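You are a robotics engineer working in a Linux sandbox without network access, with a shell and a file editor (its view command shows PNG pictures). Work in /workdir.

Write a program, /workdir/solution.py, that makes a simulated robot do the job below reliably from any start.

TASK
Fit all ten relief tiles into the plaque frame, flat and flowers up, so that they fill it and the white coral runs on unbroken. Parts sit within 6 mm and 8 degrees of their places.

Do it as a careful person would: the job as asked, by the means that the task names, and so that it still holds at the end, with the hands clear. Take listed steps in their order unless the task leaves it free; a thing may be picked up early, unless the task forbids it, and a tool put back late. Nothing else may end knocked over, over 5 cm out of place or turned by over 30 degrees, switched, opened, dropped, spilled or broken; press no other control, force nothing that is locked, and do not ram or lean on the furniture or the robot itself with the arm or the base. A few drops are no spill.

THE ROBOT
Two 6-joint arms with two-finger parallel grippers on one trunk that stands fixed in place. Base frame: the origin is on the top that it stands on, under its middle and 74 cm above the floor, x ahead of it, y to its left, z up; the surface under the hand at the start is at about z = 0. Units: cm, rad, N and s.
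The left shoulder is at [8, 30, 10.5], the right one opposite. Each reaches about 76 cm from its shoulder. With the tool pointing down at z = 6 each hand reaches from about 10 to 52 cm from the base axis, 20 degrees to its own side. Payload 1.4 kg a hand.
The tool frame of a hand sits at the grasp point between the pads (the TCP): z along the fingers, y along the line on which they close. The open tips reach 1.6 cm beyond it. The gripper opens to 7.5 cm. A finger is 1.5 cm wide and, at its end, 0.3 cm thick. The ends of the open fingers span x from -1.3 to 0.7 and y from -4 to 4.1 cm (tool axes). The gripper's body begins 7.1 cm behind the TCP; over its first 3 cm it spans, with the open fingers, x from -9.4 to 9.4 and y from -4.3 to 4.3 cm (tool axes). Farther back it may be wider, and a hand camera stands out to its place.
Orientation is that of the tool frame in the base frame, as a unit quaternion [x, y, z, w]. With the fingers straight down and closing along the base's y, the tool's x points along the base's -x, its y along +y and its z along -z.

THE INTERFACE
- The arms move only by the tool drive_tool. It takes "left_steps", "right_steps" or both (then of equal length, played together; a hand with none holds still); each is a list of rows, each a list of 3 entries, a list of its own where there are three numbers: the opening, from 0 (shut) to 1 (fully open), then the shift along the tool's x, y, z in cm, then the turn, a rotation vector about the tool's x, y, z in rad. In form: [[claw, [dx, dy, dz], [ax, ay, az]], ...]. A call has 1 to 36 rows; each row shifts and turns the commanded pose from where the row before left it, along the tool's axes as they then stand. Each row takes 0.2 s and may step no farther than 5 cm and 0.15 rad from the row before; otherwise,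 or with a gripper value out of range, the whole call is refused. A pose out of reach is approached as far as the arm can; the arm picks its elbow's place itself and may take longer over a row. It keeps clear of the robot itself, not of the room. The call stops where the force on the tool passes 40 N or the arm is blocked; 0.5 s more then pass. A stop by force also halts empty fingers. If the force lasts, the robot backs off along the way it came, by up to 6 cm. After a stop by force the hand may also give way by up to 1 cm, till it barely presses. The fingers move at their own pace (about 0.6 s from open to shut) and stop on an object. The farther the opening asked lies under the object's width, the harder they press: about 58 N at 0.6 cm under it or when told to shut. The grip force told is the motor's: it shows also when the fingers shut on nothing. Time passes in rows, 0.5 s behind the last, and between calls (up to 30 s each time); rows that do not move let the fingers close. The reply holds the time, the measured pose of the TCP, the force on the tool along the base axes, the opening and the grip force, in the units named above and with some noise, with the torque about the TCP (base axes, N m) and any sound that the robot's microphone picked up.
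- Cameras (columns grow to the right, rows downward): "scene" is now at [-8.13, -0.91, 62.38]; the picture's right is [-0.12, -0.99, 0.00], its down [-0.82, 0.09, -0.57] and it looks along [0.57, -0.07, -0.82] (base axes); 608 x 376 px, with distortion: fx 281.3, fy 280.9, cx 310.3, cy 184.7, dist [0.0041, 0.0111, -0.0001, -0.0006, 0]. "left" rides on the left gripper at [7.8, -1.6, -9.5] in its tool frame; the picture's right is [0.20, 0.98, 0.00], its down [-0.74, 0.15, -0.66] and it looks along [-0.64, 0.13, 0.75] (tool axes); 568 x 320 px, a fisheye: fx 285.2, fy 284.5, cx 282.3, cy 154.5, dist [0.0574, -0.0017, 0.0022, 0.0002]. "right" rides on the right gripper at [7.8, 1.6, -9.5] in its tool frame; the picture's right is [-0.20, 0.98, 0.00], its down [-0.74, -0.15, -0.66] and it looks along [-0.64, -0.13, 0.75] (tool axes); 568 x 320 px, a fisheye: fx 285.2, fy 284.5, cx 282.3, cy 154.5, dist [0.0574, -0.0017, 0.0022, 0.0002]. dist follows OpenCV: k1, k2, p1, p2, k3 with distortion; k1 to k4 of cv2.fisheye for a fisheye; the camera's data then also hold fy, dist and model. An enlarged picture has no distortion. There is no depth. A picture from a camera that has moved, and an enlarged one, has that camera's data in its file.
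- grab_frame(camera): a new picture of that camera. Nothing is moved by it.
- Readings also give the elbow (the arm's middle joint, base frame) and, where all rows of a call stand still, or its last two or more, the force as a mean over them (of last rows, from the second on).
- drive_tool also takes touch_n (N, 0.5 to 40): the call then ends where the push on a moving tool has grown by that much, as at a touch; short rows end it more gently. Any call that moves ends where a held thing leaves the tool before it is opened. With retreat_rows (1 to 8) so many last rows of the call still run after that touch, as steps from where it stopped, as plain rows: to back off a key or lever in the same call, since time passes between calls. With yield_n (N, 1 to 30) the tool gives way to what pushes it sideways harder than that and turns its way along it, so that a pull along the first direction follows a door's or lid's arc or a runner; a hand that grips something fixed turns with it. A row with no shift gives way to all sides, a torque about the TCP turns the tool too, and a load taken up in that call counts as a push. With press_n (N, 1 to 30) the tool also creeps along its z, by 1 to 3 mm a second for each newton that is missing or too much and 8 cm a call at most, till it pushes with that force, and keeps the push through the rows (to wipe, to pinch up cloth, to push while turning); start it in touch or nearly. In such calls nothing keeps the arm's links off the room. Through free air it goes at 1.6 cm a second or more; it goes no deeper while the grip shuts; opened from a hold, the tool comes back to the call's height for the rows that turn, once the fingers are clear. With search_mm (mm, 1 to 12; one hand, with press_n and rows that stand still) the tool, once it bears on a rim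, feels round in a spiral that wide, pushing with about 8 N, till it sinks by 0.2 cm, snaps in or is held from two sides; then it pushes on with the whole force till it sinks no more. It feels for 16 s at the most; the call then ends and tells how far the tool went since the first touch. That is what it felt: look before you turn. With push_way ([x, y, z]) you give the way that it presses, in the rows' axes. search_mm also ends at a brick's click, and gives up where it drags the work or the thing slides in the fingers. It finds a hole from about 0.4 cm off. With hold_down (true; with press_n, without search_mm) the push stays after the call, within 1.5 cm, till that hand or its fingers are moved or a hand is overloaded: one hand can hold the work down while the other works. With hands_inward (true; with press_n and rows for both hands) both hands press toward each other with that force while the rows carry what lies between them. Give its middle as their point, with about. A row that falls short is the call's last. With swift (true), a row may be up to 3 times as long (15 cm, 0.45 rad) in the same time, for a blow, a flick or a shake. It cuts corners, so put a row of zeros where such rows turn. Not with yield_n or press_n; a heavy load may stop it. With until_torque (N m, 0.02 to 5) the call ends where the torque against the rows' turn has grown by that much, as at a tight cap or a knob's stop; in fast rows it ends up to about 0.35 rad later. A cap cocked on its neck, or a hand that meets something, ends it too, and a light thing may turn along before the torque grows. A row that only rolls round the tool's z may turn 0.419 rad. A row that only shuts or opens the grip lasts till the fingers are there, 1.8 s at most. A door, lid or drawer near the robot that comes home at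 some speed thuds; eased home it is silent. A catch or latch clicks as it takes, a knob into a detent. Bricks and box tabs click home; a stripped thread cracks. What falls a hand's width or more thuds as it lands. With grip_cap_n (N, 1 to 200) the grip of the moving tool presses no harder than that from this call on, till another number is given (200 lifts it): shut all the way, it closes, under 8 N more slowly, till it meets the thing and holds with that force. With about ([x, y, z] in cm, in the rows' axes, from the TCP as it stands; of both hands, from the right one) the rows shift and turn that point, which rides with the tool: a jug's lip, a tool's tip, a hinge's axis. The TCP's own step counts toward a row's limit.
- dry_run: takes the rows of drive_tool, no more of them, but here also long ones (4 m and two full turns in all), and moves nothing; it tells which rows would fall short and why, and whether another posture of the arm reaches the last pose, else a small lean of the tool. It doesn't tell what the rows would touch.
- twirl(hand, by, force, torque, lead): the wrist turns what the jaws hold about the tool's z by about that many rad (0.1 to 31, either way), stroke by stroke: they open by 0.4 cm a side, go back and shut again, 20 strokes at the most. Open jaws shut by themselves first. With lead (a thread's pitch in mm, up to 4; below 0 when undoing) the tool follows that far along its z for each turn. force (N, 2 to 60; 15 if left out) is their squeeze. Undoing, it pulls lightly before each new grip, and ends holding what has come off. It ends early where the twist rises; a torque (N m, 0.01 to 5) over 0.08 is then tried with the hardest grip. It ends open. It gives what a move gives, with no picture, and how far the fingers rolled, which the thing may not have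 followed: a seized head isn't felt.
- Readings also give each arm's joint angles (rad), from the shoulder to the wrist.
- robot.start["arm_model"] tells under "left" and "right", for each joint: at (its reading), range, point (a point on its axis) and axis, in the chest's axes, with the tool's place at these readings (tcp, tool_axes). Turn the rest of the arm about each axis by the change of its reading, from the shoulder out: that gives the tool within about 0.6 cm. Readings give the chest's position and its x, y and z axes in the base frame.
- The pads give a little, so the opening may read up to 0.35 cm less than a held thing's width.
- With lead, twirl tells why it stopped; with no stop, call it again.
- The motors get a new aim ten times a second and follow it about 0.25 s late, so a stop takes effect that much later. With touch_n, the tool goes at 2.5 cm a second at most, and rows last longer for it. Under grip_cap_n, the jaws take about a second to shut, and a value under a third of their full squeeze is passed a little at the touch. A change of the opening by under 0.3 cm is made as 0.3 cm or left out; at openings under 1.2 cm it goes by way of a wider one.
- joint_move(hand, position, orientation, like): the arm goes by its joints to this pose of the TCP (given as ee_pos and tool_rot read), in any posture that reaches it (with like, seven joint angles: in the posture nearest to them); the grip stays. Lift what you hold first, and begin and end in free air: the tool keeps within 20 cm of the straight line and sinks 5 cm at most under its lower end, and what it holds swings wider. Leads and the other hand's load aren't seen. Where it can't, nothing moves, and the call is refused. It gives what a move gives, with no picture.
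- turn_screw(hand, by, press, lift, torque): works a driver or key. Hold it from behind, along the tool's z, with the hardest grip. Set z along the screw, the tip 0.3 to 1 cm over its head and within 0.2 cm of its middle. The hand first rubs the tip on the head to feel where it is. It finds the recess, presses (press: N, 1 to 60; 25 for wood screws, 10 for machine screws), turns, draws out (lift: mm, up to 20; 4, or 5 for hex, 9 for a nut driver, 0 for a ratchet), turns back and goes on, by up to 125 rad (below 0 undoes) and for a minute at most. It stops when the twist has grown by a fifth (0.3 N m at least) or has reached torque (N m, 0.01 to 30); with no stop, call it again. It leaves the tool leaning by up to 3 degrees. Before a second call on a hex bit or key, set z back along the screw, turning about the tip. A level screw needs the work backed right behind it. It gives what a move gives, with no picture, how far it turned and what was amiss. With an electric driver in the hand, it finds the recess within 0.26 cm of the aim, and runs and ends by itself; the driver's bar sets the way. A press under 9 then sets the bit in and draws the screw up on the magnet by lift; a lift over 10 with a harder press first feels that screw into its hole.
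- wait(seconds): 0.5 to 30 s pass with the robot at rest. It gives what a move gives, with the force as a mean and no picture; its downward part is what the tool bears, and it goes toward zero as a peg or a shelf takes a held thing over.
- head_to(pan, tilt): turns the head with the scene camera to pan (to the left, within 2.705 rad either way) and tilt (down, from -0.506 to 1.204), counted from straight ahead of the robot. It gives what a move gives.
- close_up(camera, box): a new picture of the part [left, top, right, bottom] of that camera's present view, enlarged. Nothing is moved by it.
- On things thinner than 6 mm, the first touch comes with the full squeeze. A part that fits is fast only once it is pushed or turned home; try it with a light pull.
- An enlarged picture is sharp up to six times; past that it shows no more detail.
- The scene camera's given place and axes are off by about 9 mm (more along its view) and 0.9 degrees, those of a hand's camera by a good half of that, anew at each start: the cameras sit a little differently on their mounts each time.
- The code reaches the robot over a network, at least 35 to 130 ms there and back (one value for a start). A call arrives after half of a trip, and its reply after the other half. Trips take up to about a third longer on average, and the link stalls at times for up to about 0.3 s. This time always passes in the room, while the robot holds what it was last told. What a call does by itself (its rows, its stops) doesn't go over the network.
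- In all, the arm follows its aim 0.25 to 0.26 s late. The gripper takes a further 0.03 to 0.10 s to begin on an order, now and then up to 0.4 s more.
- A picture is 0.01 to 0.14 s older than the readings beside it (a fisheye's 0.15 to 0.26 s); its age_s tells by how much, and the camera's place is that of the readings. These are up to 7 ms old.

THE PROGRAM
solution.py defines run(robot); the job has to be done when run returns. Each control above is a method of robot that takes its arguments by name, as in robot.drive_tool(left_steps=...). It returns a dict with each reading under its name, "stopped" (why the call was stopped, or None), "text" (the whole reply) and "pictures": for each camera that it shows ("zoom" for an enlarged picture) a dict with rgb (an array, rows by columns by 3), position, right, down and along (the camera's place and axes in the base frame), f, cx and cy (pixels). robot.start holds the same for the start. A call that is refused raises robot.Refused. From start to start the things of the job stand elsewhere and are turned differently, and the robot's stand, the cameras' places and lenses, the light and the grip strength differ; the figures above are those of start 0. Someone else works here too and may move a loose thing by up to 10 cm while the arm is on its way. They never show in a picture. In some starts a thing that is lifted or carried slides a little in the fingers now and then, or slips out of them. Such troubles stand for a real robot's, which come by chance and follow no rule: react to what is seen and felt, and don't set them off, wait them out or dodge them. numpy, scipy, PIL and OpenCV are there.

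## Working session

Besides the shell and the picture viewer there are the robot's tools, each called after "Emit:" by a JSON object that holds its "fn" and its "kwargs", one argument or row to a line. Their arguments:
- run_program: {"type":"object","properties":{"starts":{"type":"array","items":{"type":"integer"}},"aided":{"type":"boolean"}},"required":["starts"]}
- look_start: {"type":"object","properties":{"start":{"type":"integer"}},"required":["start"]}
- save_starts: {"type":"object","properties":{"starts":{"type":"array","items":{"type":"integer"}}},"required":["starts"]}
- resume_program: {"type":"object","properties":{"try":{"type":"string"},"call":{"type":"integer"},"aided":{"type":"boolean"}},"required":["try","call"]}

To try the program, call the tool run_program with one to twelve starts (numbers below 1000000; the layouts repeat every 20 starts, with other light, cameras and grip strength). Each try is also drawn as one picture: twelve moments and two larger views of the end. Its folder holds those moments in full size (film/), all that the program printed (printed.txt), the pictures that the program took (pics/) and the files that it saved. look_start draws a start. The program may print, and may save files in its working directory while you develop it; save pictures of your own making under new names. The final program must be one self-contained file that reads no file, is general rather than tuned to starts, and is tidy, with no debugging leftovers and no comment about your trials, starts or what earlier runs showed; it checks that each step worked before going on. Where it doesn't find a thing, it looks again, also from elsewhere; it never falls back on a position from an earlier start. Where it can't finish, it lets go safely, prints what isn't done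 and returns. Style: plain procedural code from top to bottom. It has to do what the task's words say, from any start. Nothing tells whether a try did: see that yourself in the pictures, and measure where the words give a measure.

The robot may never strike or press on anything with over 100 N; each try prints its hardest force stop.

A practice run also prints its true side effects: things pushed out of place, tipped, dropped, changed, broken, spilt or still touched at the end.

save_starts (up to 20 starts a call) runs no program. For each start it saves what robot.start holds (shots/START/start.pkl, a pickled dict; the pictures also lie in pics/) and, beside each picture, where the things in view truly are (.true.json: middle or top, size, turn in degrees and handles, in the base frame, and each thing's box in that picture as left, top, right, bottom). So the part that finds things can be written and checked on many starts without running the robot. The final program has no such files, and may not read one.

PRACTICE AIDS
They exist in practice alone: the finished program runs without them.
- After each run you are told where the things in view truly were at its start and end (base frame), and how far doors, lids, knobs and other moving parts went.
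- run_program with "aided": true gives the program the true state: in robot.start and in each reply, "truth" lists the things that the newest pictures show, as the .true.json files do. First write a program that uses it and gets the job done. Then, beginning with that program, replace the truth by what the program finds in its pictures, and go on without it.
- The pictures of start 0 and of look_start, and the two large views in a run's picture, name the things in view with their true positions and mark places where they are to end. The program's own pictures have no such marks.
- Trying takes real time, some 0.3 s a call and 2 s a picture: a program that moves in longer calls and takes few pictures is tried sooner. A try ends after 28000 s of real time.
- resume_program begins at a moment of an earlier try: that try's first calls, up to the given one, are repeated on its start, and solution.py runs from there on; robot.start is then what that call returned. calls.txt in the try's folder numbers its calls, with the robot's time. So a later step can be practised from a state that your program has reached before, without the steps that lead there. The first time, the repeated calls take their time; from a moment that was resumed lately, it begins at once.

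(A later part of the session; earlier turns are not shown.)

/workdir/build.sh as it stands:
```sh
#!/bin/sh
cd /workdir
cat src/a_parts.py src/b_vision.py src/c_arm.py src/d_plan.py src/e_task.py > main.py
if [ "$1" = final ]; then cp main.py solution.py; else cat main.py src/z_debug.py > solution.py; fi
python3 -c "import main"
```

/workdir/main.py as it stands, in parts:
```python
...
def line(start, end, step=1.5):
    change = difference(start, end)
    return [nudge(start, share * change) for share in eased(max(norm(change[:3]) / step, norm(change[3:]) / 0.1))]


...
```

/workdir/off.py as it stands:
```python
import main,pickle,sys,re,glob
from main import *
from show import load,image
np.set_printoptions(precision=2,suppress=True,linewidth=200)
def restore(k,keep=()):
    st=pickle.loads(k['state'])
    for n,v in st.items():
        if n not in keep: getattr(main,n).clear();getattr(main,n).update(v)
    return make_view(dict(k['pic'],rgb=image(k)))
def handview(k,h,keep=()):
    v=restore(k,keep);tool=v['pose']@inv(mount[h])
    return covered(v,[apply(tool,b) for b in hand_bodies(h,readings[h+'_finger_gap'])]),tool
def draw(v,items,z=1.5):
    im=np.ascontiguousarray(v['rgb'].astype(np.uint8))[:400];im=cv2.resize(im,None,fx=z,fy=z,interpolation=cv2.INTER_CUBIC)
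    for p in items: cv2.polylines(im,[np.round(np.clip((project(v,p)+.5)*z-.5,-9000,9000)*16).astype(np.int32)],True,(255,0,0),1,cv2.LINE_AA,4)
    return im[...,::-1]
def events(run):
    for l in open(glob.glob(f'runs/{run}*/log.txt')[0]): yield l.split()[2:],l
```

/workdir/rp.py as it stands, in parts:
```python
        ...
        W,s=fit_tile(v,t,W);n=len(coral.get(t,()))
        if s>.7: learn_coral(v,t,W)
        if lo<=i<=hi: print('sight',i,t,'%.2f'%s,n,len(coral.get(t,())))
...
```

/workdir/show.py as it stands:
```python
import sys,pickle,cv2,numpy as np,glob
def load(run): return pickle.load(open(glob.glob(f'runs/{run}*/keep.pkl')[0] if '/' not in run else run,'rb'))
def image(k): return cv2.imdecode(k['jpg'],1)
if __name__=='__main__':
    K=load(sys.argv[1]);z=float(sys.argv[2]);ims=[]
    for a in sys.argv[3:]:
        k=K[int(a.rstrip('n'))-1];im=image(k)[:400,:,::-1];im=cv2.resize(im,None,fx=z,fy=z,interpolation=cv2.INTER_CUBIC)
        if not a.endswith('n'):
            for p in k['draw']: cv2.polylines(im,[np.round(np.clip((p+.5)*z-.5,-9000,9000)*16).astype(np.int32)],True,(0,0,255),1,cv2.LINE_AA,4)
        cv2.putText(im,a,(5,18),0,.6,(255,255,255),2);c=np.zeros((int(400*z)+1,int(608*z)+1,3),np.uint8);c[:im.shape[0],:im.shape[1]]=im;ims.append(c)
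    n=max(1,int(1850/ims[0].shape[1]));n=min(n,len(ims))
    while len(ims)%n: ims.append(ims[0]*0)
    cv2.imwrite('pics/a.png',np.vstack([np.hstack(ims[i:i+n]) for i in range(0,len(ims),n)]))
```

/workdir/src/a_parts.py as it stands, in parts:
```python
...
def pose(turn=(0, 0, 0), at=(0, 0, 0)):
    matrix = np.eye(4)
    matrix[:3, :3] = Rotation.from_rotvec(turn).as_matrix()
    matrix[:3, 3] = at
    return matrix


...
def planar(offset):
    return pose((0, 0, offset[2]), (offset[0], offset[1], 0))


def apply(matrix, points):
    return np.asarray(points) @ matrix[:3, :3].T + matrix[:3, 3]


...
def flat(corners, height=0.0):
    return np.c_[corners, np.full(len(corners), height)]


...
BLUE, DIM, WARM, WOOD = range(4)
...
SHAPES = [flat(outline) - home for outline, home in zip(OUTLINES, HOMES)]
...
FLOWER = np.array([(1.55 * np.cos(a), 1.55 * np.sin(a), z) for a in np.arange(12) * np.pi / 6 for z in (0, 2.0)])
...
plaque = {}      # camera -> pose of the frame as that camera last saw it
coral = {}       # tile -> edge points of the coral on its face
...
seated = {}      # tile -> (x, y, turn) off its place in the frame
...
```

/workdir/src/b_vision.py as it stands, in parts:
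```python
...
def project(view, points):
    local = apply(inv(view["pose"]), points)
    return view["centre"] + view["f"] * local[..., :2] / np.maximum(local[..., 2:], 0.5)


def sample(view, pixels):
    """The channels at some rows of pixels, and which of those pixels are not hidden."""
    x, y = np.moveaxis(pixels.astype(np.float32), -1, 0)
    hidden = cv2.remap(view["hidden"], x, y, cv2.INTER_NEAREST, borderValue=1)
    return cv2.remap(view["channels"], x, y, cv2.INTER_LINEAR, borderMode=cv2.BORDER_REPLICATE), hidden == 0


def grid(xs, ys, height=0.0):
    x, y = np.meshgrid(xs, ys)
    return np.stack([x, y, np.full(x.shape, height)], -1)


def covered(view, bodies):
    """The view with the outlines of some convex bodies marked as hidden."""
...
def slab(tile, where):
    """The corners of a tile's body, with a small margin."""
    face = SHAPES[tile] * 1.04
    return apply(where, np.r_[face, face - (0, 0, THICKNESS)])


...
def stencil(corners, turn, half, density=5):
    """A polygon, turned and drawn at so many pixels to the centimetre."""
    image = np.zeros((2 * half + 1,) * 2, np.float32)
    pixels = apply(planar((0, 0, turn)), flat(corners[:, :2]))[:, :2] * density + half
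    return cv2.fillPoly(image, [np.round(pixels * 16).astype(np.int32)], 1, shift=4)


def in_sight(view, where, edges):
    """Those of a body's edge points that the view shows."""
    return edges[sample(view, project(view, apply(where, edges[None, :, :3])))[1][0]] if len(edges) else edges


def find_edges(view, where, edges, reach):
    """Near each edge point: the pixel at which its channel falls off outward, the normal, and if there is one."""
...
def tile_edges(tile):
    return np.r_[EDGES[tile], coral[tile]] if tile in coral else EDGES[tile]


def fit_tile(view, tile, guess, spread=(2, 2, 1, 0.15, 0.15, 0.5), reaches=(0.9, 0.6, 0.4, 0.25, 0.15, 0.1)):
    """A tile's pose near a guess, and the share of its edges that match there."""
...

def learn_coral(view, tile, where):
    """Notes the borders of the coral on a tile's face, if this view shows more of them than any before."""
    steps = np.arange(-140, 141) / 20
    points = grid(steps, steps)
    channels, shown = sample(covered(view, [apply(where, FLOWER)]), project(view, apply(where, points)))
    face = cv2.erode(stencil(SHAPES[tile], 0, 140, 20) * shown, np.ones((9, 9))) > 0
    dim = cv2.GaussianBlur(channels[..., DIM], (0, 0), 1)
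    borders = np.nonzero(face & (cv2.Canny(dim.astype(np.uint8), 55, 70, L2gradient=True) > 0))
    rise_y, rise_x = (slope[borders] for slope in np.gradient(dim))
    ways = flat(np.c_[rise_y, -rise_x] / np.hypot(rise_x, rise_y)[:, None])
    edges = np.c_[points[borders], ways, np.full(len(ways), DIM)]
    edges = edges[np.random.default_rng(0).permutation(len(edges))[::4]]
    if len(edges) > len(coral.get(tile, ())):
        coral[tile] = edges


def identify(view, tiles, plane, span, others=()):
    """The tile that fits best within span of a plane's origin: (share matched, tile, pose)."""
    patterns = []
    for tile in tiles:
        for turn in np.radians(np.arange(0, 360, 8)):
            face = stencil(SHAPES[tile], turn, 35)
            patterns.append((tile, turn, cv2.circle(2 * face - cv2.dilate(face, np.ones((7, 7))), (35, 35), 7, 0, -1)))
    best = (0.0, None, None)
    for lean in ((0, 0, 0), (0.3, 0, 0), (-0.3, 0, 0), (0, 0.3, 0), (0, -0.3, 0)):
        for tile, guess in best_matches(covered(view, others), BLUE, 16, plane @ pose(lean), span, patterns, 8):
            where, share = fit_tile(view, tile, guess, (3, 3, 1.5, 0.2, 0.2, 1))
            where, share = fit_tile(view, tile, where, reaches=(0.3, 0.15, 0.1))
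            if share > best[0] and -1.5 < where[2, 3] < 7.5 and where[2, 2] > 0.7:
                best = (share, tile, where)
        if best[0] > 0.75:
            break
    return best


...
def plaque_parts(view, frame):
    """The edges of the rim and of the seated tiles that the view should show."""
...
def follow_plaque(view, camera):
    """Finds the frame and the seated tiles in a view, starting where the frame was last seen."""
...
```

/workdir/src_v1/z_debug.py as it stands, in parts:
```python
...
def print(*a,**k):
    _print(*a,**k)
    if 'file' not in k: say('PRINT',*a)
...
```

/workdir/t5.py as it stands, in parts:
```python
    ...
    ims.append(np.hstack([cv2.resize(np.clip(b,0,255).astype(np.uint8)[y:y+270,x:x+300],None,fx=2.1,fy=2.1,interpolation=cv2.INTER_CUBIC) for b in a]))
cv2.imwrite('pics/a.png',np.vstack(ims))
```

```bash
cd /workdir && cat > dbg.py <<'E'
from off import *
def pnp(k,v,t,j=0):
    Km=np.array([[v['f'],0,v['centre'][0]],[0,v['f'],v['centre'][1]],[0,0,1]])
    _,r,p=cv2.solvePnP(SHAPES[t],k['draw'][j],Km,None,flags=cv2.SOLVEPNP_SQPNP);return v['pose']@pose(r.ravel(),p.ravel())
def dots(k,v,items,size=(900,600),box=None):
    """items: (where, edges)"""
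    P=[project(v,apply(w,e[:,:3])) for w,e in items];A=np.concatenate(P);A=A[(A>0).all(1)&(A<np.array(v['hidden'].shape[::-1])).all(1)]
    lo,hi=(A.min(0)-6,A.max(0)+6) if box is None else (np.array(box[:2]),np.array(box[2:]));z=min(np.array(size)/(hi-lo))
    im=cv2.warpAffine(image(k)[...,::-1],np.array([[z,0,-lo[0]*z],[0,z,-lo[1]*z]]),size,flags=cv2.INTER_CUBIC)
    for (w,e),p in zip(items,P):
        q,n,s=find_edges(v,w,e,2);m=np.sum((q-p)*n,1)
        for a,b,c,d in zip(p,q,s,m):
            col=(0,0,0) if not c else (0,255,0) if abs(d)<.5 else (0,0,255)
            cv2.circle(im,tuple(np.round((a-lo)*z*16).astype(int).tolist()),20,col,-1,cv2.LINE_AA,4)
            if c: cv2.line(im,tuple(np.round((a-lo)*z*16).astype(int).tolist()),tuple(np.round((b-lo)*z*16).astype(int).tolist()),col,1,cv2.LINE_AA,4)
    cv2.putText(im,str(k['id']),(5,20),0,.7,(255,255,255),2)
    return im
def sheet(ims,n=2):
    while len(ims)%n: ims.append(ims[0]*0)
    cv2.imwrite('pics/a.png',np.vstack([np.hstack(ims[i:i+n]) for i in range(0,len(ims),n)]))
E
python3 rp.py 009_start2 39 66 | grep sight; python3 - <<'E'
from dbg import *
K=load('009_start2');coral.update(pickle.load(open('/tmp/rp.pkl','rb'))['coral']);ims=[]
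for i,t,j in ((39,7,-1),(47,7,0),(62,5,-1),(65,5,-1)):
    v,tool=handview(K[i-1],'left',('coral',));W,s=fit_tile(v,t,pnp(K[i-1],v,t,j));print(s)
    ims.append(dots(K[i-1],v,[(W,in_sight(covered(v,[apply(W,FLOWER)]),W,tile_edges(t)))]))
sheet(ims)
E
```

```text
sight 39 7 0.72 0 132
sight 40 7 0.76 132 132
sight 41 7 0.76 132 132
sight 42 7 0.71 132 132
sight 43 7 0.71 132 132
sight 44 7 0.70 132 132
sight 62 5 0.64 0 0
sight 63 5 0.62 0 0
sight 64 5 0.62 0 0
sight 65 5 0.58 0 0
0.8165877861509713
0.574168656705267
0.6399371663889042
0.5782247298708221
```

View /workdir/pics/a.png

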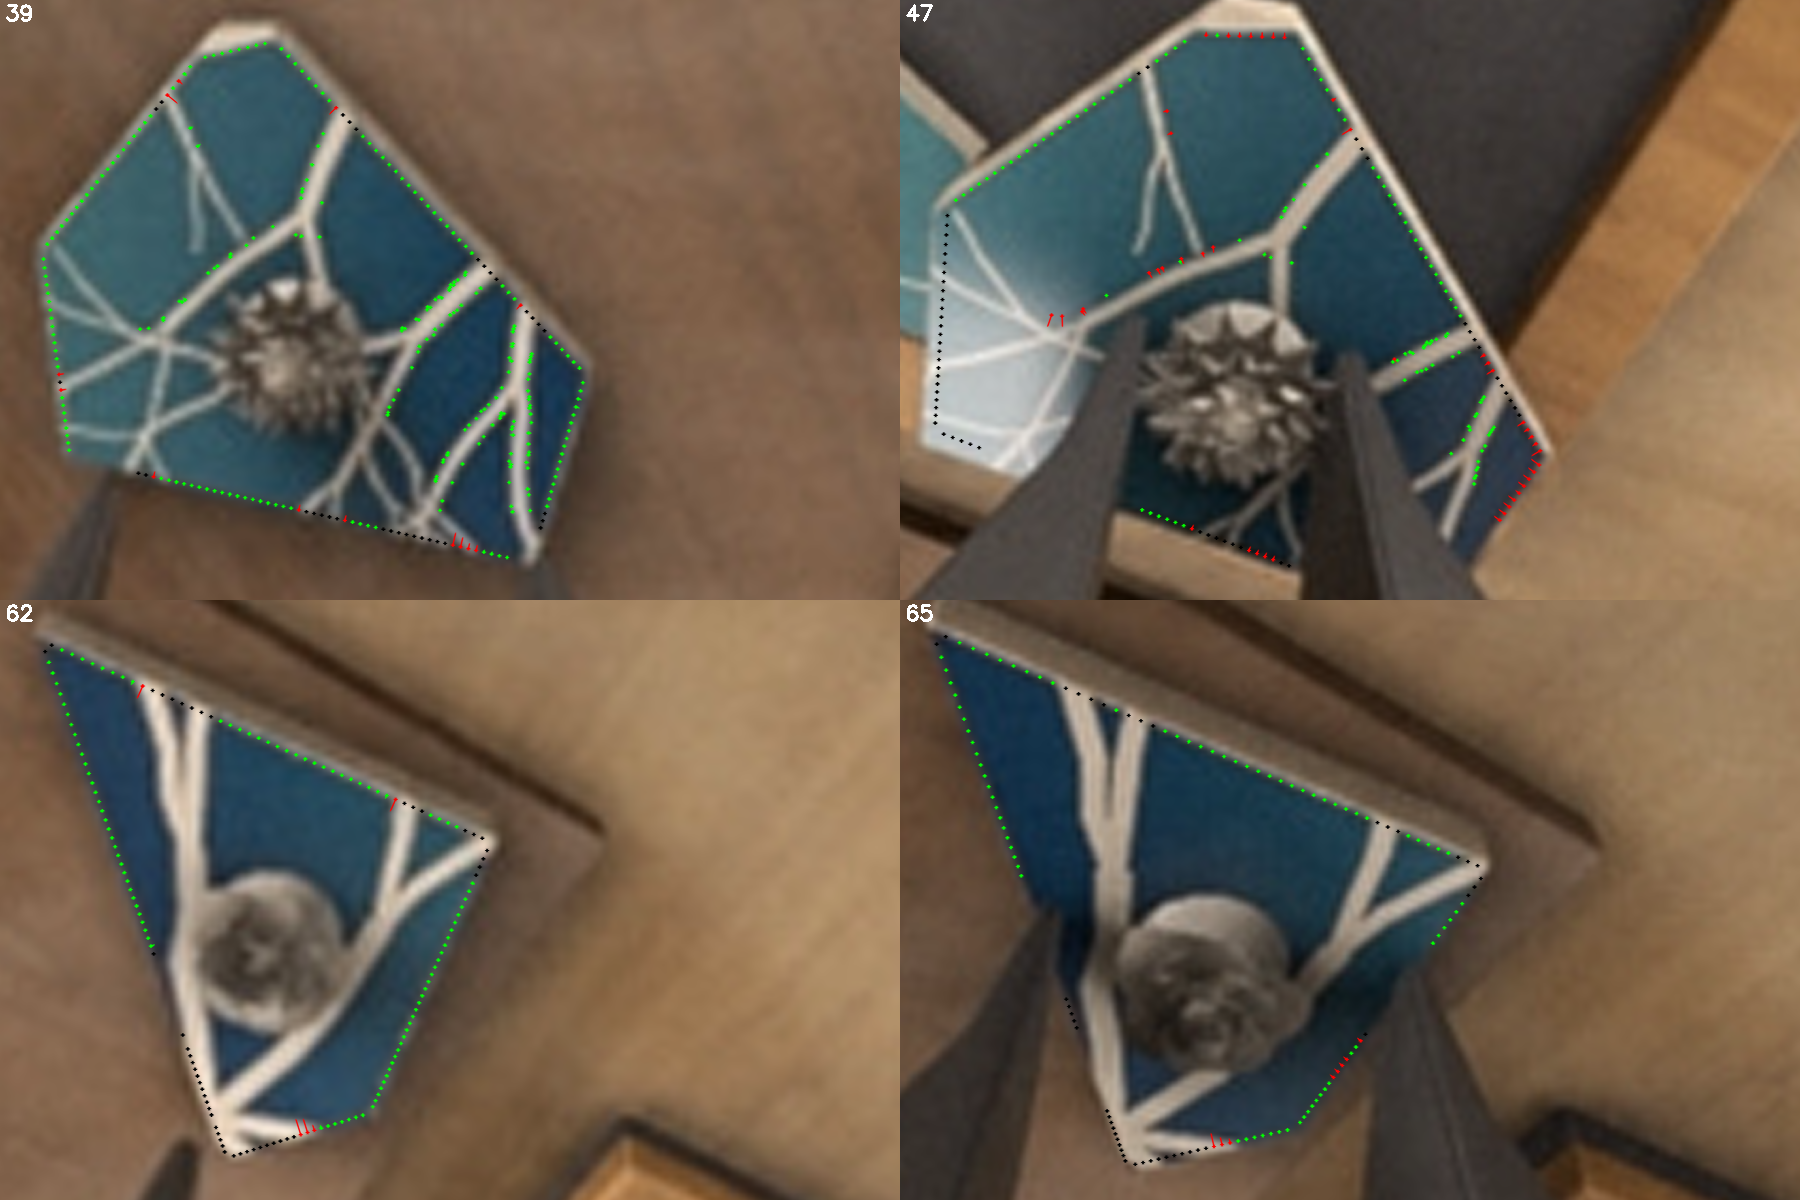

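```bash
cd /workdir && python3 - <<'E'
s=open('src/b_vision.py').read()
old=s[s.index('def learn_coral'):s.index('def identify')]
new='''def learn_coral(view, tile, where):
    """Adds the borders of the coral to a tile's edges, if this view shows more of them than any before."""
    steps = np.arange(-140, 141) / 20
    points = grid(steps, steps)
    channels, shown = sample(covered(view, [apply(where, FLOWER)]), project(view, apply(where, points)))
    face = cv2.erode(stencil(SHAPES[tile], 0, 140, 20) * shown, np.ones((9, 9))) > 0
    dim = cv2.GaussianBlur(channels[..., DIM], (0, 0), 1)
    borders = np.nonzero(face & (cv2.Canny(dim.astype(np.uint8), 30, 40, L2gradient=True) > 0))
    rise_y, rise_x = (slope[borders] for slope in np.gradient(dim))
    ways = flat(np.c_[rise_y, -rise_x] / np.hypot(rise_x, rise_y)[:, None])
    edges = np.c_[points[borders], ways, np.full(len(ways), DIM)]
    edges = edges[np.random.default_rng(0).permutation(len(edges))[::4]]
    if len(edges) > len(coral.get(tile, ())):
        coral[tile] = edges


'''
open('src/b_vision.py','w').write(s.replace(old,new))
E
./build.sh; sed -i 's/if s>.7: learn/if s>.55: learn/' rp.py; python3 rp.py 009_start2 39 75 | cut -c1-190;  python3 - <<'E'
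from dbg import *
K=load('009_start2');S=pickle.load(open('/tmp/rp.pkl','rb'));coral.update(S['coral']);ims=[]
for i,t,j in ((39,7,-1),(47,7,0)):
    v,tool=handview(K[i-1],'left',('coral',));W,s=fit_tile(v,t,pnp(K[i-1],v,t,j));print(s)
    ims.append(dots(K[i-1],v,[(W,in_sight(covered(v,[apply(W,FLOWER)]),W,tile_edges(t)))]))
for i,t in((71,5),(52,7)):
    v,tool=handview(K[i-1],'left',('coral',));W,s=fit_tile(v,t,pnp(K[i-1],v,t,0));v=covered(v,[slab(t,W),apply(W,FLOWER)]);seated.update({k:S['seated'][k] for k in seated});follow_plaque(v,'left');F=plaque['left']
    ims.append(dots(K[i-1],v,[(F@planar(np.zeros(3) if p is None else p),e) for e,p in plaque_parts(v,F).values()]))
sheet(ims)
E
```

```text
sight 39 7 0.72 0 275
sight 40 7 0.77 275 275
sight 41 7 0.79 275 275
sight 42 7 0.70 275 275
sight 43 7 0.71 275 275
sight 44 7 0.70 275 275
46 7 H 0.62 [30.5  15.88  1.98] [-3.8  2.6  2.6] top 61/0.95 fl 151/0.79 out 119/0.65 1:0.90 off [1.25 0.23 0.58] z 5.19 5.53 0.2s
47 7 H 0.48 [30.64 15.94  1.99] [-4.   2.   2.2] top 64/0.93 fl 137/0.74 out 131/0.52 1:0.88 off [ 0.38 -0.5   0.41] z 2.95 3.40 0.0s
48 7 H 0.36 [30.48 15.97  1.85] [-4.1  1.6  1.6] top 60/0.90 fl 132/0.69 out 124/0.57 1:0.83 off [ 0.64  0.   -0.04] z 1.58 2.03 0.0s
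49 7 H 0.64 [30.44 16.06  1.8 ] [-3.9  1.8  1.5] top 54/0.94 fl 129/0.82 out 118/0.60 1:0.90 off [ 0.69 -0.03 -0.45] z 1.57 3.30 0.0s
50 7 H 0.48 [30.65 16.09  2.02] [-4.2  1.   2.3] top 62/0.93 fl 127/0.72 out 122/0.53 1:0.87 off [0.14 0.16 0.2 ] z 1.14 1.58 0.0s
51 7 H 0.39 [30.5  16.01  1.93] [-4.2  1.5  1.7] top 58/0.92 fl 131/0.73 out 123/0.57 1:0.86 off [0.43 0.14 0.06] z 1.76 1.85 0.0s
52 7 H 0.36 [30.47 16.19  1.78] [-4.   1.5  1.4] top 61/0.87 fl 123/0.64 out 119/0.67 1:0.70 off [ 0.68 -0.05 -0.16] z 0.63 1.03 0.2s
53 7 H 0.67 [30.48 16.3   1.78] [-4.   1.4  1.6] top 55/0.90 fl 117/0.62 out 114/0.55 1:0.89 off [ 0.08 -0.05  0.05] z 0.60 2.45 0.2s
54 7 H 0.53 [30.63 16.1   2.07] [-4.4  0.7  2.3] top 59/0.84 fl 122/0.73 out 120/0.54 1:0.88 off [-0.11  0.24 -0.58] z 1.11 1.38 0.2s
55 7 H 0.44 [30.51 15.99  1.94] [-4.1  1.1  1.8] top 59/0.89 fl 131/0.67 out 124/0.58 1:0.88 off [ 0.42  0.14 -0.2 ] z 1.72 1.95 0.0s
56 7 H 0.37 [30.5  16.2   1.82] [-4.2  1.1  1.8] top 61/0.84 fl 123/0.71 out 118/0.52 1:0.72 off [ 0.55 -0.07 -0.08] z 0.38 1.01 0.2s
57 7 H 0.68 [30.48 16.12  1.84] [-4.1  1.4  1.5] top 54/0.89 fl 117/0.69 out 111/0.54 1:0.89 off [-0.   -0.17  0.04] z 0.47 2.45 0.0s
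58 7 H 0.52 [30.58 16.07  2.06] [-4.4  0.6  2.2] top 60/0.80 fl 124/0.74 out 120/0.49 1:0.87 off [-0.01  0.28 -0.55] z 1.28 1.59 0.2s
59 7 H 0.49 [30.56 16.22  1.9 ] [-4.2  1.4  2. ] top 59/0.90 fl 123/0.67 out 118/0.52 1:0.87 off [ 0.67 -0.02 -0.23] z 0.54 1.25 0.2s
60 7 H 0.36 [30.54 16.23  1.93] [-4.3  0.8  1.9] top 59/0.85 fl 120/0.76 out 116/0.49 1:0.83 off [-0.17  0.11  0.3 ] z 0.49 0.96 0.0s
61 7 R 0.73 [30.47 15.95  1.92] [-4.2  1.1  1.6] top 106/0.84 fl 129/0.69 out 128/0.65 1:0.87 7:0.70 off [-0.15  0.16 -0.02] z -0.23 -0.09 0.0s
sight 62 5 0.64 0 79
sight 63 5 0.71 79 79
sight 64 5 0.70 79 79
sight 65 5 0.69 79 79
67 5 H 0.70 [28.93 14.9   1.16] [-2.4  3.   2. ] top 139/0.93 fl 156/0.75 out 150/0.65 1:0.31 7:0.21 off [-0.62  1.58 -1.27] z 5.13 6.23 0.8s
68 5 H 0.71 [28.97 15.27  0.93] [-1.9  3.1  2.2] top 139/0.91 fl 173/0.55 out 175/0.70 1:0.29 7:0.22 off [0.63 0.06 0.45] z 3.14 3.51 1.0s
69 5 H 0.72 [29.23 15.24  0.91] [-2.2  3.4  2.3] top 126/0.89 fl 175/0.46 out 170/0.68 1:0.14 7:0.19 off [0.06 0.16 0.31] z 1.23 1.35 1.4s
70 5 H 0.70 [29.18 15.16  1.04] [-2.   2.8  2.1] top 109/0.79 fl 171/0.74 out 159/0.43 1:0.22 7:0.20 off [0.18 0.32 0.85] z 0.50 1.23 1.4s
71 5 H 0.69 [29.26 15.33  0.93] [-1.8  3.   2.2] top 108/0.75 fl 176/0.72 out 146/0.43 1:0.79 7:0.22 off [ 0.51  0.27 -0.31] z 0.30 0.51 1.2s
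72 5 H 0.70 [29.28 15.37  0.95] [-1.7  3.   2.3] top 104/0.76 fl 177/0.74 out 144/0.39 1:0.76 7:0.20 off [ 0.4   0.29 -0.36] z 0.22 0.50 1.3s
73 5 H 0.72 [29.31 15.36  1.  ] [-1.7  3.   2.3] top 100/0.78 fl 179/0.79 out 141/0.37 1:0.72 7:0.19 off [0.43 0.29 0.2 ] z 0.29 0.39 1.2s
74 5 H 0.75 [29.33 15.32  1.07] [-1.7  2.9  2.2] top 97/0.77 fl 177/0.78 out 140/0.37 1:0.73 7:0.19 off [0.42 0.31 0.05] z 0.21 0.37 1.2s
75 5 R 0.61 [29.23 15.16  1.2 ] [-2.5  3.5  2.2] top 173/0.77 fl 237/0.58 out 182/0.54 1:0.58 7:0.20 5:0.31 off [0.3  0.23 0.06] z 0.20 0.48 1.7s
0.8538186436058275
0.5794800434089804
```

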